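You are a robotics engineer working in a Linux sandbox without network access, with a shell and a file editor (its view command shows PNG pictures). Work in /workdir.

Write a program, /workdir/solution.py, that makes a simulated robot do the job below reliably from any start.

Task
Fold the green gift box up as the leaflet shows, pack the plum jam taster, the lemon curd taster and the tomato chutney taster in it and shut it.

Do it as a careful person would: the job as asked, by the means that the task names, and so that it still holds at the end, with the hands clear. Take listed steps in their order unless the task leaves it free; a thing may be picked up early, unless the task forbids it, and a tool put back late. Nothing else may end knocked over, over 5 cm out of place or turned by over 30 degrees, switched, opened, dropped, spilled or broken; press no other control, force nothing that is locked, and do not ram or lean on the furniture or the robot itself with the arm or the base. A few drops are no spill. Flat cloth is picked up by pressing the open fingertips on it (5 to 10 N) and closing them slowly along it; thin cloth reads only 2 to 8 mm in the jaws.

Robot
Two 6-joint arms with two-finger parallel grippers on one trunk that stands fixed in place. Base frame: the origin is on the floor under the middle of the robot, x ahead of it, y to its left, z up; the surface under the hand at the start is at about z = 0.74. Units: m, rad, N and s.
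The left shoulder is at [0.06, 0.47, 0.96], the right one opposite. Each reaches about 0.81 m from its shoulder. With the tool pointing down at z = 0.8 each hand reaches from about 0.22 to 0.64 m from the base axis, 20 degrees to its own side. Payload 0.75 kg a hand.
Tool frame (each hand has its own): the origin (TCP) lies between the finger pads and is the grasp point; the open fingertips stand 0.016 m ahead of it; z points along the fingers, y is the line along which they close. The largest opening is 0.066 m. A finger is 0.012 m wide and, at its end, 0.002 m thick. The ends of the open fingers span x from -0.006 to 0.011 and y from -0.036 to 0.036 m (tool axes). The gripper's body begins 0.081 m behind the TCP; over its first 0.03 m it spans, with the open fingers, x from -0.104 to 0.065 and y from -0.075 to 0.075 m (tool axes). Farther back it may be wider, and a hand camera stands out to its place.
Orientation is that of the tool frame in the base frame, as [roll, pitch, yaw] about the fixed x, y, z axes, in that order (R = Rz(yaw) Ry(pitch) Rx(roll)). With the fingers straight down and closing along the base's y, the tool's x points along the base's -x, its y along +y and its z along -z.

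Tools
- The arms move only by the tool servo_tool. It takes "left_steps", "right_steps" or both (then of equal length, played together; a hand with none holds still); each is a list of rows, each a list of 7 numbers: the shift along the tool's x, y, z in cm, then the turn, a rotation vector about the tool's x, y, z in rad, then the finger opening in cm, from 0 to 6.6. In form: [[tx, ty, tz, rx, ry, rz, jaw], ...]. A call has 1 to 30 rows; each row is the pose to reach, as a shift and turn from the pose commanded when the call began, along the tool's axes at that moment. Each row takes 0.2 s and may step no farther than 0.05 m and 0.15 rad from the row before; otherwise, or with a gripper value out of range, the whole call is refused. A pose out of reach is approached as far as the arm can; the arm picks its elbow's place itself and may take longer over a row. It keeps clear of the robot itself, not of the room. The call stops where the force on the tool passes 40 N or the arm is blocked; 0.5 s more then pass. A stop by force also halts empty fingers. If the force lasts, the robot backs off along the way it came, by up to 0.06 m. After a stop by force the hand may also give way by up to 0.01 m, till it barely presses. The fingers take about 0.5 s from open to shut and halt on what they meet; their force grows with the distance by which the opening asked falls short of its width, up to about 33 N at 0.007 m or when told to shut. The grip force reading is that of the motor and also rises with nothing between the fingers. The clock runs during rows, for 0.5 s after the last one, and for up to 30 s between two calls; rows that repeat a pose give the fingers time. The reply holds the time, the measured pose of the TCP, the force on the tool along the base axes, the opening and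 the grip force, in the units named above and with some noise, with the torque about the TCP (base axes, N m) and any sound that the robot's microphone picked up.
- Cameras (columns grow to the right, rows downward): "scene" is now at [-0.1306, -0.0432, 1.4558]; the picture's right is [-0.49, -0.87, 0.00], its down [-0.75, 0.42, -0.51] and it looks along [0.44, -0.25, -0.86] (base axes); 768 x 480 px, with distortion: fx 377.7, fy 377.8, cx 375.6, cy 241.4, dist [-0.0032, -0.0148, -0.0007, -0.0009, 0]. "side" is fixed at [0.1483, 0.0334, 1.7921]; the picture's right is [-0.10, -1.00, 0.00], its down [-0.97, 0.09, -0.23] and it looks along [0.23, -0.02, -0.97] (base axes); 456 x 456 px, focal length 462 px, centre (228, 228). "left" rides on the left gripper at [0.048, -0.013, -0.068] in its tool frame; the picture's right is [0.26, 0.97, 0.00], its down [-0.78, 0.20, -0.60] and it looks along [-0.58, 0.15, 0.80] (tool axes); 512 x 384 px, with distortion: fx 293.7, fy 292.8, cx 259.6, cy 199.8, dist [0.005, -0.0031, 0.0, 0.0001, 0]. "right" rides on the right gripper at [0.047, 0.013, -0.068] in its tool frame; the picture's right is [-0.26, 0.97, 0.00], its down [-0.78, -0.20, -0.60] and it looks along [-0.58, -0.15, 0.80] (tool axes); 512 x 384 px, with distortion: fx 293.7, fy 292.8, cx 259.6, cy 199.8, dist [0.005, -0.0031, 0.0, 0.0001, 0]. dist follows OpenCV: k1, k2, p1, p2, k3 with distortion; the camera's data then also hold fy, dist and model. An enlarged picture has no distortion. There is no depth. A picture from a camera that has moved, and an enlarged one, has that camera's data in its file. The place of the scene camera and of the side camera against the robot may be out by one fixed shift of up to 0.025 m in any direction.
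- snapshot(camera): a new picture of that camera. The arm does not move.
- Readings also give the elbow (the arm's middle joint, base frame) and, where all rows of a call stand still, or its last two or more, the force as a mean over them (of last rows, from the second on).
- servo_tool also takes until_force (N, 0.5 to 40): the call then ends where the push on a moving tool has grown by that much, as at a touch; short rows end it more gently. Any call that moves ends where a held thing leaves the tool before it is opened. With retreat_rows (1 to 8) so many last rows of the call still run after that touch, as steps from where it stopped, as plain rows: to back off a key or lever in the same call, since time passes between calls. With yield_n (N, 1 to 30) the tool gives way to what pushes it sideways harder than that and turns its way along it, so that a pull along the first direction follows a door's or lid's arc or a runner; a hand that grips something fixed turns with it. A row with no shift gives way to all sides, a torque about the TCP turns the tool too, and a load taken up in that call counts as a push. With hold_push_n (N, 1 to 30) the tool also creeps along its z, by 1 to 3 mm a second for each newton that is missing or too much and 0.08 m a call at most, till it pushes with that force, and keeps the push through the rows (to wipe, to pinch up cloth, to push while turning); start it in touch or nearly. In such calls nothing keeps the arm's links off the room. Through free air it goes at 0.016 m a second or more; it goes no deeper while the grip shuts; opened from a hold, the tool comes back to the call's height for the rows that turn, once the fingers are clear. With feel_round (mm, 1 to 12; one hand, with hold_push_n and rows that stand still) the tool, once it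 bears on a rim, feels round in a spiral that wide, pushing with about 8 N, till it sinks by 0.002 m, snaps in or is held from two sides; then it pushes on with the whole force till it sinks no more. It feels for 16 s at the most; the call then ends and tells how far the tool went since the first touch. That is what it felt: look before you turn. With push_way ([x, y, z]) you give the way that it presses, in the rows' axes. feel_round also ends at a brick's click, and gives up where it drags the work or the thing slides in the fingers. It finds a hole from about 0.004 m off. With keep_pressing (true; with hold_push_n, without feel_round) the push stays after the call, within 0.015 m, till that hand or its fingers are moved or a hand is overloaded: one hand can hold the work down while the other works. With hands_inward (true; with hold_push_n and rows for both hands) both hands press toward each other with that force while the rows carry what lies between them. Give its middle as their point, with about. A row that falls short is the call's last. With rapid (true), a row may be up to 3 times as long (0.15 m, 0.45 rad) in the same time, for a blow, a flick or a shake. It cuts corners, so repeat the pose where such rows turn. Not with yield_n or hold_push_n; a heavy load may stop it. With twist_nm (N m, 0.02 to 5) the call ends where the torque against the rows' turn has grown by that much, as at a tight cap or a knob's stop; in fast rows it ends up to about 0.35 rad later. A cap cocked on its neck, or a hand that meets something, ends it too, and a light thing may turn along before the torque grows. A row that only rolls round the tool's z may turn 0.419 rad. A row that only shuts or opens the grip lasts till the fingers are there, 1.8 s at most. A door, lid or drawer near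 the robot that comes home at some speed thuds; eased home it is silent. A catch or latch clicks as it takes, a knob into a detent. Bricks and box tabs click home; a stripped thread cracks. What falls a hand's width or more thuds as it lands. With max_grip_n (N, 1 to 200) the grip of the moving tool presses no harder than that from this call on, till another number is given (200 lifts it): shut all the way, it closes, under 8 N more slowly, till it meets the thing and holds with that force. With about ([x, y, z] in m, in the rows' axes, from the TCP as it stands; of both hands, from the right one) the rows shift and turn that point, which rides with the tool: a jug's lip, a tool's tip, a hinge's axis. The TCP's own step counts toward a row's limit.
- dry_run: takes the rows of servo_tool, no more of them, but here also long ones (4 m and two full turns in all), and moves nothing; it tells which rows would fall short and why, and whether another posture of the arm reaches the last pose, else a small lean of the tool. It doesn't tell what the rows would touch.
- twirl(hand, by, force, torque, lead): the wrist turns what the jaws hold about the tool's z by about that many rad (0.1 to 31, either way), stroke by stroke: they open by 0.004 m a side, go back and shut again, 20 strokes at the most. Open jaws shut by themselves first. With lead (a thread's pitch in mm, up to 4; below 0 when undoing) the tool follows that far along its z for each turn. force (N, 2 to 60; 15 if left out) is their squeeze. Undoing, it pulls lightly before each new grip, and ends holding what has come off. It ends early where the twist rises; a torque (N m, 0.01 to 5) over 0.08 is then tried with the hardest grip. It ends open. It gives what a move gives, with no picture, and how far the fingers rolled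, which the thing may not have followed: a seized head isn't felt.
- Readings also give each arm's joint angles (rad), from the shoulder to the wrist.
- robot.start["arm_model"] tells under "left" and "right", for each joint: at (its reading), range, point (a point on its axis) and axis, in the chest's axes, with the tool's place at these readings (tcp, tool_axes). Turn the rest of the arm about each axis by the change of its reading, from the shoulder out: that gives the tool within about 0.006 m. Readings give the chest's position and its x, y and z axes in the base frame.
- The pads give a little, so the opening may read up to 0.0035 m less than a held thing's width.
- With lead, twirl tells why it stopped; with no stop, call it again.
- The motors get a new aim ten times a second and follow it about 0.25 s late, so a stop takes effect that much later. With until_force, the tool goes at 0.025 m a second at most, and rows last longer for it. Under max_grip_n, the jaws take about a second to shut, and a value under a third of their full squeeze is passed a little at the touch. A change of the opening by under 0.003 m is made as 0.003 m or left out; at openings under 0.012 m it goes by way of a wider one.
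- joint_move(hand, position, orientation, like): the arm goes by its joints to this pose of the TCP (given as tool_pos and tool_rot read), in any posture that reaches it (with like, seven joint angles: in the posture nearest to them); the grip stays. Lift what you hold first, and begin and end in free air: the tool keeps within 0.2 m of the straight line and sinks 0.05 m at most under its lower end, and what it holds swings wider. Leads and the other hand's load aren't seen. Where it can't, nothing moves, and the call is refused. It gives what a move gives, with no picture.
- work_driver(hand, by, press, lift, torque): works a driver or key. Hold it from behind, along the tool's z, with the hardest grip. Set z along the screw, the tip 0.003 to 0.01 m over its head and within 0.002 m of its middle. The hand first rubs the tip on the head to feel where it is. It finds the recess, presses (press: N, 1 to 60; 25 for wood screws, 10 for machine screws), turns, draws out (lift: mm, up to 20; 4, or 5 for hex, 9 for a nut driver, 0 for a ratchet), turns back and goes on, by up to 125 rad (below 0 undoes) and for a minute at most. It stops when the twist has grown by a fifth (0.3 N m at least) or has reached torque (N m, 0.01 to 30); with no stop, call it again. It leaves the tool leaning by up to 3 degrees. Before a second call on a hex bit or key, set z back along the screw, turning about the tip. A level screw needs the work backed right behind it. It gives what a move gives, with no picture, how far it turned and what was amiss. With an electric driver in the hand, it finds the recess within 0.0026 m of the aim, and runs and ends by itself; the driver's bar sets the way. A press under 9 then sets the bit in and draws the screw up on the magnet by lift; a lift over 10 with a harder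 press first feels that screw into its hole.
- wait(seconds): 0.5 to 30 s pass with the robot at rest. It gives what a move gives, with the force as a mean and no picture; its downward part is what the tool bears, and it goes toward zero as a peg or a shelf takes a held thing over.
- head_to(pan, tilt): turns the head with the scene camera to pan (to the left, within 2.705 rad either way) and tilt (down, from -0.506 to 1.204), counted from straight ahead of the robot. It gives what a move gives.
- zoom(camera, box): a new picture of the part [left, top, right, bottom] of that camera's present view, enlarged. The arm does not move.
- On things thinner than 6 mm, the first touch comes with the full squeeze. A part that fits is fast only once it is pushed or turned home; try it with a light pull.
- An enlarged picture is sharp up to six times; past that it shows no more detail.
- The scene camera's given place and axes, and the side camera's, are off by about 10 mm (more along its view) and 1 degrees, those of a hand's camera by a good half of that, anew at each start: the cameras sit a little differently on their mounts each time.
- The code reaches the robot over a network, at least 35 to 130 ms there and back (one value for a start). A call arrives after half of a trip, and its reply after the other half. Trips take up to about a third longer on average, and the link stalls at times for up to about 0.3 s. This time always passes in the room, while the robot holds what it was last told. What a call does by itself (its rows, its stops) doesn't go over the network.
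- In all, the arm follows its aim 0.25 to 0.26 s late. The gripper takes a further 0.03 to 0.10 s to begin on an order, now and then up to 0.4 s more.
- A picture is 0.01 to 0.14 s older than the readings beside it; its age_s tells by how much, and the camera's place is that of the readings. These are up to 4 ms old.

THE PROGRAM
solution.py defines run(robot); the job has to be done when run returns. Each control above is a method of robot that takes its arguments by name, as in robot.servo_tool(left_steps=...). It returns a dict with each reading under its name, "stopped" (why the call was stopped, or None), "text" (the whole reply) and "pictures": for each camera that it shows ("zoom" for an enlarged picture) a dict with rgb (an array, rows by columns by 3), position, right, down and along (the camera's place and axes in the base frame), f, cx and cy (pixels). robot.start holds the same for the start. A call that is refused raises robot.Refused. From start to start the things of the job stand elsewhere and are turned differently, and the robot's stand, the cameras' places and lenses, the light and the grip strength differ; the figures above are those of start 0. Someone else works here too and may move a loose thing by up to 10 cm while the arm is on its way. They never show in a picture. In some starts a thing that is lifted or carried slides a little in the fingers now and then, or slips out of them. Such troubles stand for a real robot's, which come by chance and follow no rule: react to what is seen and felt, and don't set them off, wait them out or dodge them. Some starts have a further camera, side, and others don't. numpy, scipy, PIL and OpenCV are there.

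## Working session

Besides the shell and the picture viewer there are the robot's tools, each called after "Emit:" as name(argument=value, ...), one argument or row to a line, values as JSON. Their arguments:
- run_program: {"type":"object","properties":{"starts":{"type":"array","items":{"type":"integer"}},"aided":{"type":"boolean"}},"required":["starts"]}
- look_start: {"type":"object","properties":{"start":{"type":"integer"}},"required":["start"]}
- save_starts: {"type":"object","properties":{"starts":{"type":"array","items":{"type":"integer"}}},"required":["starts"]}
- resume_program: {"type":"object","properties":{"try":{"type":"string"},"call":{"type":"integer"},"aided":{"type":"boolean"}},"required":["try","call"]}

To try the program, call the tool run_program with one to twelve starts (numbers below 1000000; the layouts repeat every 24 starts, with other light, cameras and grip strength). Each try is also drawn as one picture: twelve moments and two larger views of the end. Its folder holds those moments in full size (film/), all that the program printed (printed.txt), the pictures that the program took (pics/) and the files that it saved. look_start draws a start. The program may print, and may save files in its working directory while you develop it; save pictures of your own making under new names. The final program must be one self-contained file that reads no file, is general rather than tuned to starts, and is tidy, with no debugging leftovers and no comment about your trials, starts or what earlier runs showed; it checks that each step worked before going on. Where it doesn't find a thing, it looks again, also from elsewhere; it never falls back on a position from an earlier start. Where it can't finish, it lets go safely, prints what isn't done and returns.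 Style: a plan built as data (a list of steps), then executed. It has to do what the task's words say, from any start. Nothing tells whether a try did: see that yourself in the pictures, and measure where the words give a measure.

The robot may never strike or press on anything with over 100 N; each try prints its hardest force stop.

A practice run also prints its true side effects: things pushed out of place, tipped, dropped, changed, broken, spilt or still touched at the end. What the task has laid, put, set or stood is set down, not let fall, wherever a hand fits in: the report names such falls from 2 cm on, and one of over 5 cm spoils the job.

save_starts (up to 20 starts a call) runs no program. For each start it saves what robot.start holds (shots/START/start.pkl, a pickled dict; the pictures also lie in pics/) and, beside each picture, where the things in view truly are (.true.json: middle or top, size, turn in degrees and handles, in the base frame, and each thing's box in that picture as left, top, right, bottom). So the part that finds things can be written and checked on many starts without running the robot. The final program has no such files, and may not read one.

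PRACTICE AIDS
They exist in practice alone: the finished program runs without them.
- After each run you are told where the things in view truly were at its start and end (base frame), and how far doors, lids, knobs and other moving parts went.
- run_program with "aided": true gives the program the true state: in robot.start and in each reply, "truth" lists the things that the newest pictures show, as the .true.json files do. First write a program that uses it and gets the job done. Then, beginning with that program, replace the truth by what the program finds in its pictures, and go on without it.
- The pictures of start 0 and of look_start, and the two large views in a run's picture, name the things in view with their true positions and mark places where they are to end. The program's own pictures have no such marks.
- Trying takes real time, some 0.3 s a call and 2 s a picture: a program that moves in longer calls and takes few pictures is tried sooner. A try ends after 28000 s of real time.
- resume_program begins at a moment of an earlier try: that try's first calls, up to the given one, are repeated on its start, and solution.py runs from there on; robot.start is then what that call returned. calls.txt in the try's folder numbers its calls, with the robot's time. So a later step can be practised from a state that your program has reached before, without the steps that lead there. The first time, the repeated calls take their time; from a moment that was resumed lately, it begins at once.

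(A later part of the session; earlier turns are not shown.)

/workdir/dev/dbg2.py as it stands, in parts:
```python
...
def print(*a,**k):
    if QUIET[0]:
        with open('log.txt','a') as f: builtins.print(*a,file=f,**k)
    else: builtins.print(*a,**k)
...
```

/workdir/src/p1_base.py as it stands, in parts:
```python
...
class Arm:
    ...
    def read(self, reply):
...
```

```bash
cd /workdir && cat src/p7* src/p9*
```

```text
# ---------------------------------------------------------------- the work on the table

SIDE = {"left": LEFT, "right": RIGHT}
LEVEL = np.array([1, 1, 0])
JAR_FOOT = TABLE + 4
JAR_POINTS = np.array([(JAR_WIDTH / 2 * r * cosd(a), JAR_WIDTH / 2 * r * sind(a), z)
                       for a in range(0, 360, 20) for r, z in ((1, 5), (1, 22), (1, JAR_HEIGHT), (0.5, JAR_HEIGHT))])


class Job:
    """The robot and what it knows of the table; aims are given in the box's frame."""

    def __init__(self, robot):
        self.rig = Rig(robot)
        self.box, self.jars, self.clutter = None, {}, np.zeros((0, 3))
        self.blanks, self.blank_views = [], []
        self.station = self.hold = None
        self.locked, self.packed = set(), set()
        self.attempt = 0

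    def things(self, without=None):
        """Points on the leaflet's foot, the tray and the jars."""
        jars = [JAR_POINTS + foot for name, foot in self.jars.items() if name != without]
        return np.vstack([np.zeros((1, 3)), self.clutter, *jars])

    def expect(self, box):
        self.box = box.changed(angles=dict.fromkeys(self.fixed()[1:], 89.5))
        self.rig.obstacle = np.vstack([self.box.points(), self.things()])

    def placed(self, aim, at=None):
        B = self.box.pose if at is None else at
        return Aim(B @ aim.pose, aim.jaw, B[:3, :3] @ aim.push)

    def approach(self, hand, aims):
        """Go to the first aim, in a posture that suits them all."""
        self.rig.travel(hand, [self.placed(aim).pose for aim in aims])

    def play(self, hand, aims, pace=30, **options):
        self.rig.move({hand: [self.placed(aim) for aim in aims]}, pace, **options)

    def place(self, hand, aims, pace=30):
        """Go through free air and come to rest exactly at the last aim."""
        self.play(hand, aims, pace, free=True)
        self.rig.settle([hand])

    def firm(self, hand, aims, pace=7, limit=6, ways=1):
        self.rig.follow({hand: [self.placed(aim) for aim in aims]}, pace, limit, ways)

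    def dwell(self, seconds=8):
        """Give a crease time to set."""
        self.rig.note(self.rig.robot.wait(seconds=seconds))

    def survey(self, likely=None, trust=100):
        """Look at the box and fit its place and its creases. Some creases may have the angles in likely now,
        or still their old ones; trust is the number of pixels by which the former get the benefit of the doubt."""
        likely = {name: angle for name, angle in (likely or {}).items() if name not in self.fixed()}
        doubtful, guesses = list(likely), [self.box.changed(angles=likely), self.box][:2 if likely else 1]
        for _ in range(3):
            sighting = Sighting(self.rig.look_at(np.vstack([guess.points() for guess in guesses])), self.rig.balls())
            fits = [(box, sighting.likeness(box) + bonus) for guess, bonus in zip(guesses, (trust, 0))
                    for box, agreement in [sighting.fit(guess, doubtful)]
                    if agreement > 0.3 and apart(guess.pose, box.pose)[0] < 25]
            if fits:
                return self.expect(max(fits, key=lambda fit: fit[1])[0])
            wide = Sighting(self.rig.look_at(self.box.points(), 70), self.rig.balls())
            found = [wide.fit(place, doubtful)[0] for guess in guesses for place in wide.search(guess)]
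            guesses = [max(found, key=wide.score)]
            doubtful = [name for name in PANELS if name not in self.fixed()]
        raise Failed("the box does not show clearly")

    def fixed(self):
        """The panels that can't move any more."""
        parts = [f"{hand} {part}" for hand in self.locked for part in ("outer", "top", "inner", "front ear", "back ear")]
        return ["floor"] + parts + ["front", "back"] * bool(parts)

    def lock(self, hand):
        """A side wall's tabs have clicked home, which squares it, its ears and the walls that bear them."""
        self.locked.add(hand)
        self.expect(self.box)

    def confirm(self):
        """Is the box still where it was?"""
        before = self.box.pose
        self.survey()
        distance, turn = apart(before, self.box.pose)
        if distance > 12 or turn > 0.08:
            raise Failed("the box has been moved")

    def find_jars(self):
        """Look for the loose jars beside the box, in it, then all over the table; those that don't show are forgotten."""
        self.jars, middle = {}, self.box.pose[:2, 3]
        for low, high in (((200, -450), (680, 20)), (middle - 120, middle + 120), ((150, -600), (800, 0)), ((150, -50), (800, 550))):
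            missing = [name for name in LABELS if name not in {*self.jars, *self.packed}]
            if missing:
                corners = [(x, y, JAR_FOOT + JAR_HEIGHT) for x, y in itertools.product(*zip(low, high))]
                view = self.rig.look_at(corners, 0)
                found = {name: find_jar(view, name, low, high, JAR_FOOT) for name in missing}
                self.jars.update({name: foot for name, foot in found.items() if foot is not None})
        self.expect(self.box)

    def clear_view(self, likely=None):
        """Park the hands that hold nothing; likely gives new angles that some creases may have now."""
        if likely:
            self.rig.obstacle = np.vstack([self.box.changed(angles=likely).points(), self.things()])
        for hand in HANDS:
            if self.hold is None or hand != self.hold.hand:
                self.rig.park(hand)

    def take_hold(self, hold):
        if hold is not self.hold:
            self.release()
            if hold is not None:
                hold.take(self)
                self.hold = hold
                self.confirm()

    def release(self):
        hold, self.hold = self.hold, None
        if hold is not None:
            hold.release(self)
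            self.rig.park(hold.hand)

    def let_box_go(self):
        if self.hold is not None:
            self.release()
            self.survey()

    def withdraw(self, hand):
        """Open a hand, draw it back along its fingers and park it."""
        arm = self.rig.arms[hand]
        for back, up in ((85, 25), (50, 50), (0, 80)):
            if np.abs(arm.q - PARKED).max() < 0.1:
                return
            try:
                self.rig.relax(hand)
                here = Aim(arm.pose, min(66, arm.width + (12 if arm.width > 36 else 36)))
                self.rig.move({hand: [here, here, here, drawn_back(here, back), drawn_back(here, back, up)]}, 12)
                break
            except (Failed, self.rig.robot.Refused):
                continue
        self.rig.park(hand)

    def back_off(self):
        """After a mishap: take the working hand away, then the one that holds the box."""
        hold, self.station = self.hold, None
        for hand in HANDS:
            if hold is None or hand != hold.hand:
                self.withdraw(hand)
        try:
            self.release()
        except (Failed, self.rig.robot.Refused):
            self.withdraw(hold.hand)


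# ---------------------------------------------------------------- finding the blank and calibrating on it

GAZES = ((340, 50, TABLE), (380, 300, TABLE), (380, -200, TABLE))
VIEWPOINTS = (((-90, 60, 150), 0, 0, 66), ((-60, 90, 110), 30, 40, 66), ((-60, 110, 110), 40, -30, 66),
              ((20, 110, 130), 20, 80, 66), ((-90, 40, 120), 15, -30, 40))


def find_box(job):
    job.clear_view()
    for gaze in GAZES:
        blank = find_blank(job.rig.turn_head(gaze))
        if blank is not None:
            job.expect(Box(blank))
            job.rig.turn_head(GAZES[0])
            return
    raise Failed("no green blank is in sight")


def hand_views(job, hand):
    """Pictures of the flat blank from one hand in several postures."""
    arm, side, views = job.rig.arms[hand], SIDE[hand], []
    for offset, tilt, roll, jaw in VIEWPOINTS:
        T = hand_pose(job.box.pose[:3, 3] + offset * np.array([1, side, 1]), toward(tilt, -90 * side), V)
        T = T @ pose(spin([0, 0, np.radians(roll * side)]))
        homeward = pose(p=25 * unit((arm.points[0] - T[:3, 3]) * LEVEL))
        for _ in range(12):
            centres, radii = hand_balls(T, jaw)
            if np.min(from_mount(centres) - radii) < 40:
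                T = pose(p=(12, 0, 6)) @ T
            elif arm.posture([inv(homeward) @ T, T]) is None:
                T = homeward @ T
        try:
            job.rig.travel(hand, [T])
        except Failed:
            continue
        job.rig.move({hand: [Aim(T, jaw)] * 2}, free=True)
        views.append(job.rig.look(hand))
    if len(views) < 3:
        raise Failed(f"the {hand} hand can't get over the blank")
    job.rig.park(hand)
    return views


def calibrate_on_blank(job):
    """Learn how the arms and the cameras truly stand, then note what else is on the table."""
    rig = job.rig
    job.survey()
    job.expect(Box(job.box.pose))
    blank, views = job.box.pose, [rig.look_at(job.box.points())]
    before, views[0].rim = fit_blank(views[0], inv(views[0].pose) @ blank)
    for hand, arm in rig.arms.items():
        own = hand_views(job, hand)
        arm.mount = fit_mount(own + [view for earlier in job.blank_views for view in earlier if view.hand == hand])
        for view in own:
            view.pose = arm.true_pose(view.q) @ arm.mount
            guess = Sighting(view).slide(Box(blank), (16, 8, 4))
            view.rim = fit_blank(view, inv(view.pose) @ guess.pose)[1]
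        if sum(len(view.rim[0]) > 60 for view in own) < 3:
            raise Failed(f"the {hand} hand's camera does not see the blank")
        views += [view for view in own if len(view.rim[0]) > 60]
    after, rim = fit_blank(rig.look_at(job.box.points()), before)
    if apart(before, after)[0] > 3 or apart(before, after)[1] > 0.015 or len(rim[0]) < 0.7 * len(views[0].rim[0]):
        raise Failed("the blank has been moved")
    rig.scene_error, blank = calibrate(rig.arms, job.blank_views + [views], job.blanks + [blank])
    job.blanks.append(blank)
    job.blank_views.append(views)
    for arm in rig.arms.values():
        arm.read(rig.reply)
        arm.goal = arm.true_pose(arm.want)
    job.clutter = find_clutter(rig.look_around())
    job.expect(Box(blank))
    job.find_jars()


# ---------------------------------------------------------------- moving the box

def room_for(aims, things):
    """How far a hand stays from things and from the arms' plate at these aims (base frame)."""
    centres, radii = (np.concatenate(part) for part in zip(*(hand_balls(aim.pose, aim.jaw) for aim in aims)))
    return np.min(things.query(centres)[0] - radii), np.min(from_mount(centres) - radii)


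def fingers_on_blank(job, hand, to):
    """The aims with which shut fingers can push the flat blank all the way: a function of (share, height, force)."""
    arm, start, things = job.rig.arms[hand], job.box.pose, cKDTree(job.things())
    best = (-np.inf, None)
    for (u, v), roll in itertools.product(((0, 135), (35, 135), (90, 115), (0, 195)), (0, 45, -45, 90, -90)):
        def finger(share, height=0, force=0, place=(u, SIDE[hand] * v, 4), roll=roll):
            tip = carry(blend(start, to, share), place) + height * UP
            away = (tip - arm.points[0]) * LEVEL
            pointing = toward(np.interp(norm(away), (480, 690), (3, 42)), np.degrees(np.arctan2(away[1], away[0])))
            return fingertip(tip, pointing, spin(pointing * np.radians(roll)) @ np.cross(UP, pointing), 0, push=-force * UP)

        way = [finger(0, 130), finger(0), finger(0.5), finger(1), finger(1, 130)]
        room = min(*room_for(way, things), 10)
        if room > best[0] and arm.posture([aim.pose for aim in way]) is not None:
            best = room, finger
    if best[1] is None:
        raise Failed(f"the {hand} hand can't reach the blank")
    return best[1]


def slide_blank(job, to):
    """Slide the flat blank under the fingertips of both hands."""
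    rig, fingers = job.rig, {hand: fingers_on_blank(job, hand, to) for hand in HANDS}

    def both(*stops):
        return {hand: [finger(*stop) for stop in stops] for hand, finger in fingers.items()}

    for hand, way in both((0, 130), (0,), (0.5,), (1,), (1, 130)).items():
        rig.travel(hand, [aim.pose for aim in way])
    job.confirm()
    rig.move(both((0, 130), (0, 8)), free=True)
    rig.settle(HANDS)
    rig.move(both((0,), (0, 0, 16)), 6)
    rig.follow(both(*((share, 0, 16) for share in (0.25, 0.5, 0.75, 1))), 6, 14, LEVEL)
    rig.move(both((1,), (1, 11), (1, 130)), 20)


def haul(job, to, way_in, afterwards=()):
    """Grip the box with the left hand at the last of three aims, slide it along and let go."""
    start, grip = job.box.pose, with_jaw(way_in[-1], 0)
    job.rig.travel("left", [start @ aim.pose for aim in way_in] + [to @ aim.pose for aim in way_in[::-1]])
    job.confirm()
    job.place("left", way_in[:2])
    job.place("left", way_in[2:], 15)
    job.play("left", [grip] * 3)
    job.rig.follow({"left": [job.placed(grip, blend(start, to, share)) for share in (0.5, 1)]}, 7, 4)
    job.expect(Box(to, job.box.angles))
    if afterwards:
        job.play("left", afterwards, 5)
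    job.play("left", way_in[-1:] * 2 + way_in[::-1], 15)


def move_box(job, to):
    """Move the box by the best handle that it has so far."""
    angles = job.box.angles
    if "left" in job.locked:
        at = at_side_wall(LEFT, 40, 30)
        haul(job, to, [drawn_back(at, 80), drawn_back(at, 45), at])
    elif angles["front"] > 60:
        at = at_front_wall(angles["front"], 36)
        haul(job, to, [drawn_back(at, 35, 80), drawn_back(at, 35), at], [at_front_wall(93, 0)])
    elif angles["back"] > 45:
        beside = at_lid_foot(angles["back"], 44, -70)
        haul(job, to, [drawn_back(beside, 0, 60), beside, at_lid_foot(angles["back"], 44)])
    else:
        slide_blank(job, to)
    job.expect(Box(to, angles))


class Station:
    """Where the box stands for a stage of the work. It may shift to the left, and ahead and round within play,
    to keep the box clear of other things and to leave the right hand room on these ways."""

    def __init__(self, x, y, yaw, ahead=(0,), turns=(0,), ways=()):
        shifts = sorted(itertools.product(ahead, range(0, 49, 8), turns), key=lambda shift: norm(np.multiply(shift, (1, 1, 2))))
        self.places, self.ways = [flat_pose(x + dx, y + dy, yaw + turn) for dx, dy, turn in shifts], ways
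        self.place = None

    def choose(self, job):
        things, best = cKDTree(job.things()), (-np.inf, self.places[0])
        for place in self.places:
            ways = [[job.placed(aim, place) for aim in way] for way in self.ways]
            room = min(things.query(Box(place, job.box.angles).points())[0].min(), 12,
                       *(min(np.multiply(room_for(way, things), (1, 0.35)) + (4, 5)) for way in ways))
            if room > best[0] + 1 and all(job.rig.arms["right"].posture([aim.pose for aim in way]) is not None for way in ways):
                best = room, place
            if best[0] > 11:
                break
        return best[1]

    def bring(self, job):
        if job.station is not self:
            job.let_box_go()
            job.find_jars()
            self.place = self.choose(job)
        for slack in (4 if job.station is self else 1, 1, 1.5, 2):
            distance, turn = apart(job.box.pose, self.place)
            if distance < 7 * slack and turn < 0.05 * slack:
                job.station = self
                return
            job.let_box_go()
            move_box(job, self.place)
            job.clear_view()
            job.survey()
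        raise Failed("the box won't go to its place")


# ---------------------------------------------------------------- holding the box

class Pin:
    """Fingertips that press the box's floor onto the table."""

    def __init__(self, hand, place, tilt, azimuth, jaw, roll=0, height=120):
        self.hand, self.height = hand, height
        self.aim = pressing(place, SIDE[hand], tilt, azimuth, jaw, roll)

    def take(self, job):
        arm, above = job.rig.arms[self.hand], drawn_back(self.aim, 20, self.height)
        job.approach(self.hand, [above, self.aim])
        job.confirm()
        job.place(self.hand, [above, drawn_back(self.aim, 20, self.height - 20)])
        job.place(self.hand, [drawn_back(self.aim, 0, 10)])
        force = 18
        job.play(self.hand, [self.aim, Aim(self.aim.pose, None, -force * UP)], 4)
        for _ in range(3):
            force = np.clip(force + 0.55 * (27 - norm(arm.force)), 10, 28)
            job.play(self.hand, [Aim(self.aim.pose, None, -force * UP)])
            if abs(27 - norm(arm.force)) < 3:
                break

    def release(self, job):
        here = Aim(job.rig.arms[self.hand].goal)
        job.rig.move({self.hand: [here, drawn_back(here, 0, 12), drawn_back(here, 20, self.height)]}, 20)


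class LidHold:
    """The left hand holds the back wall upright and presses it down, by the lid's foot."""

    hand = "left"

    def take(self, job):
        angle = job.box.angles["back"]
        beside, at = at_lid_foot(angle, 44, -70), at_lid_foot(angle, 44)
        job.approach("left", [drawn_back(beside, 0, 60), beside, at, at_lid_foot(87, 0)])
        job.confirm()
        job.place("left", [beside])
        job.place("left", [at], 15)
        job.play("left", [with_jaw(at, 0)] * 3)
        job.firm("left", [at_lid_foot(max(angle, 80), 0, push=-4 * UP), at_lid_foot(87, 0, push=-8 * UP)], ways=LEVEL)
        job.expect(job.box.changed(angles={"back": 87}))

    def release(self, job):
        beside = at_lid_foot(86, 44, -70)
        job.play("left", [at_lid_foot(86, 0)] + [at_lid_foot(86, 44)] * 3 + [beside, drawn_back(beside, 0, 80)])


class FrontHold:
    """A hand grips the finished box's front wall and presses it down."""

    def __init__(self, hand):
        self.hand, self.aim = hand, over_front_wall(SIDE[hand], 30)

    def take(self, job):
        job.approach(self.hand, [drawn_back(self.aim, 70), self.aim])
        job.confirm()
        job.place(self.hand, [drawn_back(self.aim, 35)])
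        job.place(self.hand, [self.aim], 12)
        job.play(self.hand, [with_jaw(self.aim, 0)] * 4 + [Aim(self.aim.pose, 0, -14 * UP)])

    def release(self, job):
        job.play(self.hand, [with_jaw(self.aim, 0), self.aim, self.aim, drawn_back(self.aim, 70)], 20)


class TopHold:
    """The right hand presses on top of the right side wall, out of the lid's way."""

    hand = "right"

    def take(self, job):
        job.approach("right", [drawn_back(on_wall_top(RIGHT, 8), 50), on_wall_top(RIGHT)])
        job.confirm()
        job.place("right", [drawn_back(on_wall_top(RIGHT, 8), 50), on_wall_top(RIGHT, 8)])
        job.play("right", [on_wall_top(RIGHT), on_wall_top(RIGHT, 0, 15)], 3)

    def release(self, job):
        job.play("right", [on_wall_top(RIGHT), on_wall_top(RIGHT, 12), drawn_back(on_wall_top(RIGHT, 100), 20)], 20)


# ---------------------------------------------------------------- the plan

class Step:
    """An action, with where the box stands and how it is held for it. It is done when the creases in gives
    together fall short of their usual angles by less than slack, and check, if there is one, agrees."""

    def __init__(self, text, action, arguments=(), station=None, hold=None, gives=None, slack=12, check=None):
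        self.text, self.action, self.arguments = text, action, arguments
        self.station, self.hold = station, hold
        self.gives, self.slack, self.check = gives or {}, slack, check
        self.failures = 0

    def has_result(self, job):
        short = sum(usual - job.box.angles[name] for name, usual in self.gives.items())
        return short < self.slack and (self.check is None or self.check(job, self.arguments[0]))

    def perform(self, job):
        job.attempt = self.failures
        if self.station:
            self.station.bring(job)
            job.take_hold(self.hold)
        self.action(job, *self.arguments)
        if self.gives:
            job.clear_view(self.gives)
            job.survey(self.gives)
        if not self.has_result(job):
            found = [f"the {name} crease stands at {job.box.angles[name]:.0f} degrees" for name in self.gives]
            raise Failed(", ".join(found) or "it is not where it should be")


def ear_step(hand, wall, station, hold):
    return Step(f"fold the {hand} {wall} ear in", fold_ear, (hand, wall), station, hold, {f"{hand} {wall} ear": 88}, 14)


def side_wall_steps(hand, station, hold, rolling_station, rolling_hold):
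    outer, top, inner = (f"{hand} {part}" for part in ("outer", "top", "inner"))
    return [
        Step(f"lift the rim of the {hand} side wall", lift_rim, (hand, side_edge(SIDE[hand]), 68, 3), station, hold,
             {inner: 8, top: 8, outer: 0}, 8),
        Step(f"raise the {hand} side wall", raise_side_wall, (hand,), station, hold, {outer: 48}, 18),
        Step(f"roll the {hand} side wall in", roll_side_wall, (hand,), rolling_station, rolling_hold,
             {outer: 90, top: 90, inner: 90}, 40, is_locked),
    ]


def pack_step(name, place, tilt, station):
    return Step(f"pack the {name}", pack_jar, (name, place, tilt), station, check=is_packed)


def make_plan():
    for_back = Station(340, 225, 0, ahead=range(-80, 1, 8))
    for_front = Station(380, 222, -2)
    for_right_ears = Station(365, 222, -9, ahead=range(-20, 31, 10), turns=range(-12, 9, 4), ways=[
        sum(ear_way("right", "front").values(), []), sum(ear_way("right", "back").values(), []),
        [side_edge(RIGHT).at_rim(0, 7), side_edge(RIGHT).behind(62)],
        for_hand("right", on_side_wall, [(0, 20, 14, 42, 0, 0, gap) for gap in (24, 0)])])
    for_sides = Station(335, 120, 0)
    for_jars = Station(345, 105, 40)
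    for_lid = Station(340, 100, 0)
    back_pin = Pin("right", (12, -50), 42, 52, 60)
    front_pin = Pin("right", (28, -70), 48, 84, 16)
    left_pin = Pin("left", (-5, 30), 25, 90, 40)
    inner_pin = Pin("right", (-10, -25), 18, 70, 6, roll=165, height=190)
    right_grip = FrontHold("right")
    return [
        Step("find the blank", find_box),
        Step("calibrate the arms on the blank", calibrate_on_blank),
        Step("slide the blank into place and calibrate there", calibrate_on_blank, (), for_back),
        Step("lift the left back ear", lift_rim, ("left", Edge((85, 90), V, 51.5, 1), 46, 1), for_back, back_pin,
             {"left back ear": 19, "back": 0}, 10),
        Step("raise the back wall", raise_back_wall, (), for_back, back_pin, {"back": 73}, 9),
        Step("lift the left front ear", lift_rim, ("left", Edge((-85, 90), V, 51.5, 1), 46, 1), for_front, front_pin,
             {"left front ear": 19, "front": 0}, 10),
        Step("lift the front wall", lift_front_wall, (), for_front, front_pin, {"front": 52, "left front ear": 8}, 28),
        Step("raise the front wall", raise_front_wall, (), for_front, front_pin, {"front": 87}, 13),
        ear_step("left", "front", for_front, front_pin),
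        ear_step("left", "back", for_front, front_pin),
        ear_step("right", "front", for_right_ears, left_pin),
        ear_step("right", "back", for_right_ears, left_pin),
        *side_wall_steps("right", for_right_ears, left_pin, for_sides, LidHold()),
        *side_wall_steps("left", for_sides, inner_pin, for_sides, inner_pin),
        pack_step("plum jam", (24, 0), 27, for_jars),
        pack_step("lemon curd", (-15, 31), 17, for_jars),
        pack_step("tomato chutney", (-15, -31), 17, for_jars),
        Step("fold the flap", fold_flap, (), for_lid, right_grip, {"flap": 78}, 10),
        Step("fold the left wing", fold_wing, ("left",), for_lid, right_grip, {"left wing": 98}),
        Step("fold the right wing", fold_wing, ("right",), for_lid, FrontHold("left"), {"right wing": 98}),
        Step("shut the lid", shut_lid, (), for_lid, TopHold(), {"lid": 90}, 6),
        Step("take the hands away", Job.release),
    ]


def recover(job, plan, index):
    """After a failed step: clear the hands, see how things stand and give the step to go on with."""
    job.back_off()
    if plan[index].station is None:
        return index
    before, step = plan[index - 1:index + 1]
    job.survey({name: job.box.angles[name] for name in before.gives} | step.gives, -100)
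    if not before.has_result(job):
        return index - 1
    return index + bool(step.gives and step.has_result(job))


def execute(job, plan, attempts=4):
    """Do the steps in turn, each till it has worked; gives those that are left undone."""
    index, troubles = 0, (Failed, job.rig.robot.Refused)
    while index < len(plan) and plan[index].failures < attempts:
        try:
            plan[index].perform(job)
            index += 1
        except troubles as trouble:
            print(f"Could not {plan[index].text}: {trouble}.")
            plan[index].failures += 1
            try:
                index = recover(job, plan, index)
            except troubles as further:
                print(f"Could not recover: {further}.")
    return plan[index:]


def run(robot):
    undone = execute(Job(robot), make_plan())
    print("Not done: " + "; ".join(step.text for step in undone) if undone else "The box is packed and shut.")
```

```bash
cd /workdir && ls runs | tail -30 && cat dev/dbg2.py
```

```text
098_start4
098_start8
099_start10
099_start16
099_start7
099_start8
100_start0
100_start1
100_start11
100_start2
100_start3
100_start5
100_start6
100_start9
101_start1
101_start10
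101_start12
101_start13
101_start16
101_start3
101_start5
101_start9
102_start0
102_start11
102_start12
102_start13
102_start14
102_start2
102_start5
102_start6


# ======================= dev layer
import pickle, sys, time, traceback
np.set_printoptions(linewidth=200, suppress=True, precision=1)
def short(n): return ''.join(w[0] for w in n.split()[3:])
NAMES={'fw':'front','bw':'back','l':'lid','tf':'flap'}
for _s in('left','right'): NAMES.update({_s[0]+'fe':_s+' front ear',_s[0]+'be':_s+' back ear',_s[0]+'ow':_s+' outer',_s[0]+'wt':_s+' top',_s[0]+'iw':_s+' inner',_s[0]+'lw':_s+' wing'})
ABBR={v:k for k,v in NAMES.items()}
import builtins
QUIET=[False]
def print(*a,**k):
    if QUIET[0]:
        with open('log.txt','a') as f: builtins.print(*a,file=f,**k)
    else: builtins.print(*a,**k)
class Counted:
    def __init__(s,robot,n=0): s.__dict__.update(robot=robot,n=n,truth={},t=0,fresh=set())
    def __getattr__(s,k):
        v=getattr(s.robot,k)
        if k in('start','Refused'): return v
        def f(**kw):
            s.n+=1
            r=v(**kw); s.t=r.get('time',s.t)
            s.truth.update({t['name']:t for t in r.get('truth',[])}); s.fresh={t['name'] for t in r.get('truth',[])}
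            if r.get('stopped'): print('  STOP',s.n,r['stopped'][11:].replace('the held thing left the tool; the commanded pose is now the measured one','slid')[:90])
            m=[l for l in r.get('text','').split('\n') if l.startswith('heard')]
            if m: print('  HEARD',s.n,m[0][7:60])
            return r
        return f
def true_box(c):
    b=c.truth.get('green gift box')
    return None if b is None else flat_pose(b['centre'][0]*1000,b['centre'][1]*1000,b['yaw']+90)
def true_angles(c): return {NAMES[short(n)]:t['now'] for n,t in c.truth.items() if 'now' in t and n in c.fresh and short(n) in NAMES}
def true_jars(c): return {n[:-7]:np.array(t['centre'])*1000 for n,t in c.truth.items() if n.endswith(' taster') and 'goal' not in n}
class _P(pickle.Pickler):
    def persistent_id(s,o):
        if isinstance(o,Counted): return ('robot',)
        if isinstance(o,type) and globals().get(o.__name__) is o: return ('cls',o.__name__)
        if id(o) in _SHARED: return ('shared',_SHARED[id(o)])
        return None
_SHARED={}
def share(plan):
    for i,st in enumerate(plan):
        for a in('station','hold'):
            if getattr(st,a) is not None: _SHARED.setdefault(id(getattr(st,a)),(st.text,a))
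def save(job,text):
    c=job.rig.robot; keep=job.blank_views
    if len(job.blanks)>1: job.blank_views=[]
    with open(f'ck{c.n}.pkl','wb') as f: _P(f).dump((job,text))
    job.blank_views=keep
def load(path,n,robot,plan):
    c=Counted(robot,n)
    class U_(pickle.Unpickler):
        def persistent_load(s,p):
            if p[0]=='shared': return getattr([st for st in plan if st.text==p[1][0]][0],p[1][1])
            return c if p[0]=='robot' else globals()[p[1]]
    job,text=U_(open(f'/workdir/runs/{path}/ck{n}.pkl','rb')).load()
    if robot is not None and 'left_tool_pos' in robot.start: job.rig.note(robot.start)
    return job,text
_fit=Sighting.fit
def _fit2(self,box,doubtful):
    out=_fit(self,box,doubtful); _fit2.all.append((self,box,list(doubtful),out)); return out
_fit2.all=[]; Sighting.fit=_fit2
_survey=Job.survey
def _survey2(job,likely=None,*a):
    c=job.rig.robot; n0=c.n; doubtful=list(likely or ()); _fit2.all=[]
    try: _survey(job,likely,*a)
    finally:
        sg,guess,dbt,(box,sup)=([f for f in _fit2.all if np.allclose(f[3][0].pose,job.box.pose)] or _fit2.all)[-1]; T=true_box(c); ta=true_angles(c); v=sg.view; box=job.box
        if T is not None:
            e=(inv(T)@box.pose)[:2,3]; ey=(yaw_of(box.pose)-yaw_of(T)+180)%360-180
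            bad={k:a for k,a in ta.items() if k in doubtful or abs(a-box.angles[k])>8}|{k:np.nan for k in doubtful if k not in ta}
            line=f"  s{c.n} {np.round(box.pose[:2,3]).astype(int)} {yaw_of(box.pose):.0f} err{np.round(e).astype(int)}{ey:.0f} q{sup:.2f} "+' '.join(f'{ABBR[k]}={box.angles[k]:.0f}/{a:.0f}' for k,a in bad.items())+(f" tilt{c.truth['green gift box']['tilt']}" if c.truth['green gift box']['tilt']>1 else '')
            if c.n-n0>1 or bad or norm(e)>3 or abs(ey)>1.5 or sup<0.55: print(line)
        with open(f'sv{c.n}.pkl','wb') as f: pickle.dump(dict(rgb=v.rgb,pose=v.pose,focal=v.focal,centre=v.centre,guess=(guess.pose,guess.angles),fit=(box.pose,box.angles),doubtful=dbt,T=T,true=ta,balls=job.rig.balls(),support=sup),f)
Job.survey=_survey2
_perform=Step.perform
STOP_AT=None
class Halt(BaseException): pass
def _perform2(step,job):
    c=job.rig.robot
    save(job,step.text)
    if step.text==STOP_AT: raise Halt()
    print(f'#{c.n} t{c.t:.0f} {step.text}'+(f' (try {step.failures+1})' if step.failures else ''))
    try: _perform(step,job)
    except (Failed,c.Refused) as e:
        print('  FAILED',c.n,[f'{t.name}:{t.lineno}' for t in traceback.extract_tb(e.__traceback__)][2:])
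        raise
    if step.action is pack_jar or step.action is calibrate_on_blank:
        tj=true_jars(c); print('  jars',{k[0]:np.round(v[:2]-tj[k][:2]).astype(int).tolist() if k in tj else None for k,v in job.jars.items()},{k[0]:np.round(carry(inv(true_box(c)),tj[k])).astype(int).tolist() for k in job.packed if k in tj})
Step.perform=_perform2
_cal=calibrate
def calibrate(arms,views,blanks):
    se,B=_cal(arms,views,blanks); T=true_box(_C[0])
    print('  cal',[len(v.rim[0]) for v in views[-1]],*(() if T is None else ((inv(T)@B)[:3,3],round(yaw_of(B)-yaw_of(T),1))))
    return se,B
_choose=Station.choose
def _choose2(st,job):
    T=_choose(st,job); d=T[:2,3]-st.places[0][:2,3]; t=yaw_of(T)-yaw_of(st.places[0])
    if norm(d)>1 or abs(t)>1: print('  station shift',d,round(t))
    return T
Station.choose=_choose2
_C=[None]
def start(robot,resume=None,stop=None,attempts=4):
    global STOP_AT
    QUIET[0]=True; STOP_AT=stop; plan=make_plan(); share(plan)
    if resume:
        t0=float(re.search(r'time: ([\d.]+)',robot.start['text'])[1]) if 'time' not in robot.start else robot.start['time']
        when=lambda r: [float(l.split()[1]) for l in open(f'/workdir/runs/{r[0]}/calls.txt') if l.split()[0]==str(r[1])][0]
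        plan0=plan; pick=min(resume,key=lambda r: abs(when(r)-t0)); STOP_AT=pick[2] if len(pick)>2 else stop
        job,text=load(*pick[:2],robot,plan); k=[s.text for s in plan].index(text); plan=[Step('-',lambda job:0)]+plan[k:]
    else: job=Job(Counted(robot))
    _C[0]=job.rig.robot; _J[0]=job
    try: undone=execute(job,plan,attempts)
    except Halt: print('halted',job.rig.robot.n); return job
    QUIET[0]=False; print('UNDONE' if undone else 'DONE',job.rig.robot.n,job.rig.robot.t,undone[0].text if undone else '')
    return job
_note=Rig.note; _last={}
def _note2(rig,reply):
    _note(rig,reply); c=rig.robot
    if not isinstance(c,Counted) or not QUIET[0] or _J[0] is None or _J[0].box is None: return reply
    fr=[f for f in traceback.extract_stack()[:-1] if f.name not in('send','command','relax','move','follow','play','place','firm','settle','swing','go_round','travel','approach','park','dwell','clear_view','fold_over')][-1]
    B=_J[0].box.pose; R=B[:3,:3].T; T=true_box(c); I=lambda v: ','.join(f'{x:.0f}' for x in v)
    out=f'{c.n} {fr.name}:{fr.lineno}'
    for h,a in rig.arms.items():
        if np.abs(a.q-PARKED).max()<0.1: continue
        p=tip_of(inv(B)@a.goal); key=(h,'g')
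        if key in _last and norm(_last[key]-tip_of(a.goal))<0.01 and _J[0].hold is not None and _J[0].hold.hand==h: out+=f' {h[0].upper()}|F{norm(a.force):.0f} m{I(R@rig.miss(h))}'
        else: out+=f' {h[0].upper()}[{I(p)}] m{",".join(f"{x:.1f}" for x in R@rig.miss(h))} p{I(R@a.push)} F{I(R@a.force)} w{a.width:.0f}'
        _last[key]=tip_of(a.goal)
    if T is not None:
        b=c.truth['green gift box']; out+=f" box{I(carry(inv(B),np.array(b['centre'])*1000))},{(yaw_of(T)-yaw_of(B)+180)%360-180:.0f}"+(f" t{b['tilt']}" if b['tilt'] else '')
    if fr.name in('pack_jar','carry_jar','set_jar_down','grasp_jar'):
        for n,t in c.truth.items():
            if n.endswith(' taster') and n in c.fresh:
                p=carry(inv(B),np.array(t['centre'])*1000)
                if norm(p-_last.get(n,0))>1.5 or t.get('tilt'): out+=f" {n[0]}[{I(p)}]"+(f"t{t['tilt']}" if t.get('tilt') else ''); _last[n]=p
    for k,v in true_angles(c).items():
        if abs(v-_last.get(k,0))>STEP_: out+=f' {ABBR[k]}={v:.0f}'; _last[k]=v
    with open('trace.txt','a') as f: f.write(out+'\n')
    return reply
Rig.note=_note2
_J=[None]; STEP_=1.5
```

```bash
cd /workdir && cat > dev/roll.py <<'EOF'
import sys,re,glob
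# per roll: sequence of (outer,top,inner) at each call in the roll
for run in sys.argv[1:]:
  for d in sorted(glob.glob(f'/workdir/runs/{run}*')):
    try: L=open(d+'/trace.txt').read().split('\n')
    except: continue
    st={}; seqs=[]; cur=None; prev=''
    log=open(d+'/log.txt').read()
    heard=[int(x) for x in re.findall(r'HEARD (\d+)',log)]
    for l in L:
        if not l: continue
        n=int(l.split()[0]); fn=l.split()[1].split(':')[0]
        for k,v in re.findall(r' ([lr](?:ow|wt|iw))=(-?\d+)',l): st[k]=int(v)
        if fn in('roll_side_wall','raise_side_wall'):
            if fn!=prev: cur=[fn,n,[]]; seqs.append(cur)
            cur[2].append((n,dict(st)))
        prev=fn
    for fn,n,s in seqs:
        if fn[:2]=='ra' and '-v' not in sys.argv: continue
        side='l' if s[-1][1].get('low',0)>20 else 'r'
        out=[];last=None
        for m,a in s:
            t=(a.get(side+'ow',0),a.get(side+'wt',0),a.get(side+'iw',0))
            if t!=last: out.append('%d/%d/%d'%t)
            if m in heard: out.append('CLICK')
            last=t
        print(d.split('/')[-1],side,n,' '.join(out)[:230])
EOF
python3 dev/roll.py 099 101 102
```

```text
099_start10 r 511 50/5/14 63/5/14 87/5/14 90/23/31 90/44/31 90/66/31 90/67/31 90/69/31 90/92/31 90/95/45 90/95/47 90/95/55 90/95/57 90/95/63 90/88/76 90/70/110
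099_start10 r 538 90/70/110
099_start10 r 541 90/70/110 90/82/99 CLICK
099_start10 r 547 90/82/99 90/92/88
099_start10 l 615 88/6/14 50/6/14 61/6/14 86/6/14 90/22/30 90/24/30 90/45/33 90/67/33 90/69/33 90/92/31 90/94/31 90/99/43 90/99/52 90/99/60 90/87/78 90/80/100
099_start10 l 640 90/80/100 90/81/100
099_start10 l 643 90/81/100 90/81/98
099_start10 l 649 90/81/98 90/91/89 90/91/87
099_start10 l 673 90/91/87 90/93/87
099_start10 l 697 90/93/87
099_start16 r 549 50/12/4 64/12/4 88/14/4 90/38/14 90/41/14 90/60/14 90/81/14 90/83/14 90/85/14 90/99/18 90/99/24 90/99/40
099_start16 r 571 90/99/40 90/99/44 90/99/52 90/99/61 90/94/69 90/69/106 90/69/109
099_start16 r 584 90/71/109 90/81/100 CLICK
099_start16 r 590 90/81/100
099_start16 l 645 90/17/5 50/10/5 64/10/5 88/10/5 90/33/16 90/56/16 90/82/16 90/99/21 90/99/42 90/99/54 90/99/60
099_start16 l 666 90/99/60 90/92/72 90/69/109 90/73/107
099_start16 l 671 90/73/107 90/81/100 CLICK
099_start16 l 677 90/81/100
099_start16 l 704 90/81/100
099_start16 l 728 90/81/100 90/81/98
099_start7 r 558 50/8/15 62/8/15 86/8/15 90/22/31 90/40/35 90/59/35 90/62/35 90/65/35 90/86/35 90/89/33 90/99/38 90/99/41 90/99/44 90/99/50 90/99/60
099_start7 r 597 90/99/60 90/91/73 90/71/109
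099_start7 r 602 90/71/109 90/80/100 CLICK
099_start7 r 608 90/80/100 90/93/87 90/95/86
099_start7 l 678 89/9/10 50/9/10 62/9/10 86/9/10 90/31/23 90/54/23 90/56/23 90/77/23 90/99/23 90/99/25 90/99/43
099_start7 l 703 90/99/43 90/99/54 90/99/61 90/90/74 90/69/109
099_start7 l 716 90/69/109 90/72/109
099_start7 l 719 90/72/108 90/81/99 CLICK
099_start7 l 725 90/81/99 90/94/86
099_start7 l 753 90/94/86
099_start7 l 781 90/94/86
099_start8 r 507 49/5/14 62/5/14 86/5/14 90/23/31 90/44/31 90/46/31 90/66/31 90/68/31 90/92/31 90/99/40 90/99/45 90/99/52 90/99/54 90/99/60 90/90/74 90/70/105 90/82/99 CLICK
099_start8 r 536 90/82/99
099_start8 r 542 90/82/99 90/93/87
099_start8 r 565 90/93/87
099_start8 l 624 88/6/15 49/6/15 62/6/15 86/6/15 90/22/31 90/42/35 90/63/35 90/65/35 90/89/33 90/99/39
099_start8 l 648 90/99/39 90/99/53 90/99/60
099_start8 l 655 90/99/60 90/94/69 90/81/88 90/73/107
099_start8 l 660 90/73/107 90/81/100 CLICK
099_start8 l 666 90/81/100 90/85/94
101_start1 r 576 49/12/8 62/12/8 85/14/8 90/33/18 90/56/18 90/78/18 90/81/18 90/98/20 90/98/40 90/98/42 90/98/51 90/98/60 90/89/75 90/70/107 90/72/107
101_start1 r 605 90/72/107 90/81/100 CLICK
101_start1 r 611 90/81/100
101_start1 l 670 90/15/6 50/7/6 64/7/6 88/7/6 90/31/17 90/34/17 90/58/17 90/60/17 90/79/17 90/81/15 90/99/20 90/99/40
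101_start1 l 694 90/99/40 90/99/41 90/99/49
101_start1 l 702 90/99/49 90/99/60
101_start1 l 709 90/99/60 90/90/74 90/80/100 CLICK
101_start1 l 714 90/80/100
101_start1 l 717 90/80/100
101_start1 l 723 90/80/100 90/86/94 90/89/91
101_start10 r 519 50/4/17 63/4/17 86/4/17 90/17/34 90/35/41 90/52/43 90/56/43 90/77/43 90/79/43 90/97/40
101_start10 r 546 90/97/40 90/99/40 90/99/42 90/99/51 90/99/61 90/90/74 90/69/109
101_start10 r 559 90/69/109
101_start10 r 562 90/69/109 90/78/102 90/80/100 CLICK
101_start10 r 568 90/80/100 90/92/89
101_start10 l 631 89/14/11 50/8/11 63/8/11 86/8/11 90/26/26 90/28/26 90/49/26 90/71/26 90/73/26 90/97/26 90/98/42 90/98/44 90/98/52
101_start10 l 653 90/98/52 90/98/60 90/88/77 90/72/108
101_start10 l 659 90/72/108 90/82/99 CLICK
101_start10 l 665 90/82/99 90/90/90
101_start16 r 475 51/7/6 66/7/6 90/7/6 90/35/18 90/56/18 90/58/18 90/78/18 90/80/18 90/82/18 90/92/28 90/92/30 90/94/46 90/94/56 90/96/56 90/96/65 90/89/76 90/71/110
101_start16 r 503 90/71/110 90/81/100 CLICK
101_start16 r 509 90/81/100
101_start16 l 563 50/14/4 50/6/4 65/6/4 90/6/4 90/8/4 90/33/15 90/36/15 90/60/15 90/84/15 90/100/24 90/100/43 90/100/53 90/100/60 90/92/71 90/75/96 90/72/108
101_start16 l 584 90/72/108 90/81/99 CLICK
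101_start16 l 590 90/81/99 90/90/90
101_start3 r 531 50/10/10 62/10/10 86/10/10 90/30/22 90/52/22 90/72/22 90/75/22 90/77/22 90/98/22 90/98/38 90/98/40 90/98/42 90/98/53 90/98/62 90/86/80 90/80/99
101_start3 r 562 90/80/99
101_start3 r 565 90/80/99 90/82/98
101_start3 r 571 90/82/98 90/95/86
101_start3 l 636 89/8/10 50/8/10 63/8/10 87/8/10 90/27/23 90/30/23 90/53/23 90/73/23 90/77/23 90/98/20 90/98/23 90/98/38
101_start3 l 661 90/98/38 90/98/41 90/98/52
101_start3 l 668 90/98/52 90/98/60
101_start3 l 675 90/98/60 90/90/74 90/80/99 CLICK
101_start3 l 680 90/80/99
101_start3 l 683 90/80/99
101_start3 l 689 90/80/99 90/83/96
101_start9 r 508 46/13/9 61/13/9 85/15/9 90/31/19 90/52/19 90/72/19 90/73/19 90/75/19 90/79/19 90/97/22 90/97/38
101_start9 r 529 90/97/40 90/99/40 90/99/43 90/99/53 90/99/59
101_start9 r 540 90/99/59 90/94/69 90/70/109
101_start9 r 545 90/70/109
101_start9 r 548 90/70/109 90/74/106 90/80/100 CLICK
101_start9 r 554 90/80/100 90/88/92
101_start9 l 623 90/15/8 50/9/8 62/9/8 64/9/8 87/9/8 90/29/20 90/32/20 90/54/20 90/78/20 90/99/22 90/99/40
101_start9 l 644 90/99/40 90/99/52 90/99/60
101_start9 l 649 90/99/60 90/88/78 90/69/108 90/72/108
101_start9 l 654 90/72/108 90/81/99 CLICK
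101_start9 l 660 90/81/99
102_start0 r 557 45/8/24 58/8/24 81/10/27 90/16/39 90/25/52 90/25/54 90/30/69 90/30/71 90/28/96 90/28/99 89/28/101 90/28/115 88/28/118 90/26/126 90/26/128 90/26/134 90/34/130 90/49/125 90/58/121
102_start0 r 589 90/58/121 90/60/121 90/60/119 90/54/119
102_start0 r 595 90/48/113 90/48/120 90/54/122 90/58/122
102_start0 r 600 90/58/121 90/60/121 90/54/119
102_start0 r 606 90/48/113 90/48/121 90/54/123 90/58/123
102_start0 r 611 90/58/121 90/60/121 90/60/119 90/55/119
102_start0 r 617 90/50/119 52/34/76 50/36/84 50/34/76
102_start0 r 648 50/34/76 87/34/76 90/34/76 88/34/76 90/34/76 88/38/89 87/43/101 87/46/108 89/47/113 89/47/119 89/56/119
102_start0 r 670 89/58/119 89/58/121
102_start0 r 673 89/60/121 89/60/119 89/55/119
102_start0 r 679 89/48/114 89/48/120 89/56/120
102_start0 r 684 89/56/120 89/58/120
102_start0 r 687 89/58/120 89/60/120 89/54/120
102_start0 r 693 89/48/112 89/50/120 89/55/122 89/58/122
102_start0 r 698 89/58/122 89/58/120 89/60/120 89/54/120
102_start0 r 704 89/51/120 53/33/78 50/36/84 50/36/76
102_start0 r 732 50/36/76 92/34/76 92/34/74
102_start11 r 570 46/14/15 59/14/15 82/16/15 90/29/28 90/44/32 90/64/32 90/66/32 90/68/32 90/93/29 90/96/27 90/100/38 90/100/41 90/100/50 90/100/60 90/89/75 90/80/100
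102_start11 r 601 90/80/100 90/81/100
102_start11 r 604 90/81/100 90/81/98
102_start11 r 610 90/81/98 90/95/86
102_start11 l 677 82/14/15 46/14/15 58/14/15 81/16/15 83/16/15 90/28/25 90/28/27 90/47/32 90/47/30 90/73/32 90/96/31 90/96/29 90/99/45 90/99/56 90/99/54 90/99/61 90/88/78 90/80/99 CLICK
102_start11 l 713 90/80/99
102_start11 l 716 90/80/99
102_start11 l 722 90/80/99 90/82/97 90/84/97
102_start12 r 499 44/24/4 58/24/4 80/29/4 90/41/9 90/61/13 90/82/13 90/84/13 90/93/26 90/93/28 90/95/45 90/95/55 90/95/65
102_start12 r 529 90/95/65 90/88/78 90/79/101
102_start12 r 534 90/79/101 90/81/101
102_start12 r 537 90/81/101 90/81/98
102_start12 r 543 90/81/98 90/95/85
102_start12 l 614 50/7/5 63/7/5 88/7/5 90/32/17 90/36/17 90/62/17 90/81/17 90/83/17 90/99/22 90/99/40 90/99/43 90/99/54 90/99/60
102_start12 l 637 90/99/60 90/92/72 90/81/88 90/74/106
102_start12 l 642 90/74/106 90/81/99 CLICK
102_start12 l 648 90/81/99 90/90/89
102_start13 r 527 45/20/10 58/20/10 80/23/10 90/31/15 90/33/15 90/53/22 90/73/22 90/74/22 90/99/22 90/99/23 90/99/39 90/99/42 90/99/50 90/99/51 90/99/58 90/94/68 90/81/87 90/69/109
102_start13 r 557 90/72/109 90/80/100 CLICK
102_start13 r 563 90/80/100
102_start13 l 636 85/18/10 47/18/10 59/18/10 83/20/10 90/34/18 90/56/23 90/74/23 90/77/23 90/99/23 90/99/40
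102_start13 l 657 90/99/40 90/99/53
102_start13 l 664 90/99/53 90/99/59
102_start13 l 671 90/99/59 90/89/75 90/80/99 CLICK
102_start13 l 676 90/80/99
102_start13 l 679 90/80/99
102_start13 l 685 90/80/99 90/88/91
102_start14 r 529 44/21/9 42/21/9 57/21/9 59/21/9 80/26/9 90/36/15 90/55/20 90/77/20 90/80/20 90/99/20 90/99/22 90/99/39 90/99/41 90/99/52 90/99/54 90/99/60 90/93/70 90/70/110
102_start14 r 562 90/70/110
102_start14 r 565 90/70/110 90/80/100 CLICK
102_start14 r 571 90/80/100
102_start14 l 644 90/8/7 50/8/7 62/8/7 88/8/7 90/32/18 90/34/18 90/58/18 90/78/18 90/80/18 90/82/18 90/99/20 90/99/22 90/99/41
102_start14 l 667 90/99/41 90/99/52
102_start14 l 674 90/99/52 90/99/60
102_start14 l 679 90/99/60 90/94/69 90/84/82 90/71/109
102_start14 l 684 90/71/109 90/81/99 CLICK
102_start14 l 690 90/81/99
102_start2 r 583 43/7/24 58/7/24 80/9/27 90/14/38 90/22/52 90/22/57 90/26/73 90/26/76 90/24/98 90/24/100 90/24/102 90/22/117 90/22/119 90/20/131 90/20/132 90/24/135 90/37/129
102_start2 r 618 90/37/129 90/50/125 90/58/121
102_start2 r 622 90/58/121 90/60/120 90/54/120
102_start2 r 628 90/47/115 90/47/122 90/54/122 90/58/122
102_start2 r 633 90/58/121 90/60/121 90/53/121
102_start2 r 639 90/47/114 90/47/123 90/54/123 90/58/121
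102_start2 r 644 90/58/121 90/60/121 90/60/119 90/52/119
102_start2 r 650 90/48/117 52/34/78 52/34/86 50/34/78
102_start2 r 692 50/34/78 92/34/78 92/34/76
102_start2 r 732 52/34/76 87/34/76 89/34/76 86/34/76 86/39/92 86/42/102 88/45/110 88/47/116 88/49/120 90/54/123 90/58/121
102_start2 r 751 90/58/121 90/60/120 90/54/120
102_start2 r 757 90/48/114 90/48/121 90/55/124 90/58/122
102_start2 r 762 90/60/122 90/60/120 90/55/120
102_start2 r 768 90/48/114 90/48/119 90/53/123 90/58/121
102_start2 r 773 90/58/121 90/60/119 90/55/119
102_start2 r 779 90/51/119 53/34/78 50/34/84 50/34/78
102_start5 r 518 36/1/46 50/1/51 70/4/58 83/4/64 90/8/74 90/11/90 90/11/92 90/11/116 89/11/133 89/9/133 90/9/141 90/20/136
102_start5 r 546 90/20/136 90/36/129
102_start5 r 550 90/36/129 90/49/126 90/57/123
102_start5 r 554 90/59/120 90/60/120 90/53/120
102_start5 r 560 90/46/115 90/49/121 90/56/121
102_start5 r 565 90/56/121 90/58/121
102_start5 r 568 90/60/121 90/60/119 90/54/119
102_start5 r 574 90/47/116 90/47/122 90/55/122
102_start5 r 579 90/55/122 90/58/122
102_start5 r 582 90/58/120 90/60/120 90/54/120
102_start5 r 588 90/48/120 52/34/80 52/32/88 52/32/80
102_start5 r 615 52/32/80 90/32/80 88/32/80 89/32/80 89/37/90 89/41/102 89/41/110 89/44/115 89/48/115 89/51/124 89/55/124
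102_start5 r 635 89/58/122 89/54/122
102_start5 r 641 89/47/115 89/47/121 89/55/121 89/58/121
102_start5 r 646 89/59/121 89/59/119 89/55/119
102_start5 r 652 89/47/115 89/47/120 89/55/122 89/58/122
102_start5 r 657 89/58/120 89/60/120 89/56/120
102_start5 r 663 89/51/119 52/32/80 52/32/85 52/32/80
102_start5 r 704 52/32/80 90/32/80 88/32/80 90/37/90 86/41/101 86/41/103 88/43/109 88/45/116 90/47/121 90/56/121
102_start5 r 729 90/56/121 90/58/121
102_start5 r 732 90/58/121 90/60/121 90/60/119 90/54/119
102_start5 r 738 90/47/117 90/47/121 90/54/123 90/58/123
102_start5 r 743 90/60/120 90/55/120
102_start5 r 749 90/47/115 90/47/121 90/54/122 90/58/122
102_start5 r 754 90/58/120 90/60/120 90/55/120
102_start5 r 760 90/51/120 52/34/80 52/34/86 52/34/80
102_start6 r 539 41/6/28 56/6/28 57/6/28 78/8/33 90/11/41 90/11/43 90/18/59 90/20/77 90/20/80 90/20/82 90/20/103 90/20/105 90/20/107 90/20/109 90/17/123 90/17/125 90/17/133
102_start6 r 569 90/17/133 90/15/136 90/23/136
102_start6 r 576 90/21/136 90/36/129
102_start6 r 580 90/36/129 90/48/126 90/57/123
102_start6 r 584 90/58/123 90/58/121 90/51/121
102_start6 r 590 90/44/116 90/44/124 90/55/124 90/58/122
102_start6 r 595 90/58/122 90/60/120 90/53/120
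102_start6 r 601 90/46/116 90/46/121 90/54/123 90/58/123
102_start6 r 606 90/58/121 90/60/121 90/53/121
102_start6 r 612 90/47/119 52/34/81 52/32/88 52/32/81
102_start6 r 639 52/32/81 90/32/81 88/37/92 86/37/93 88/41/103 88/43/110 88/43/115 88/48/120 90/55/122
102_start6 r 661 90/55/122 90/58/122
102_start6 r 664 90/58/122 90/52/119
102_start6 r 670 90/46/115 90/46/120 90/53/123 90/58/123
102_start6 r 675 90/60/120 90/54/120
102_start6 r 681 90/47/115 90/47/120 90/55/120
102_start6 r 686 90/55/120 90/58/120
102_start6 r 689 90/58/120 90/54/120
102_start6 r 695 90/49/120 52/34/81 50/34/86 50/34/81
102_start6 r 725 50/34/81 92/34/79 92/33/76
```

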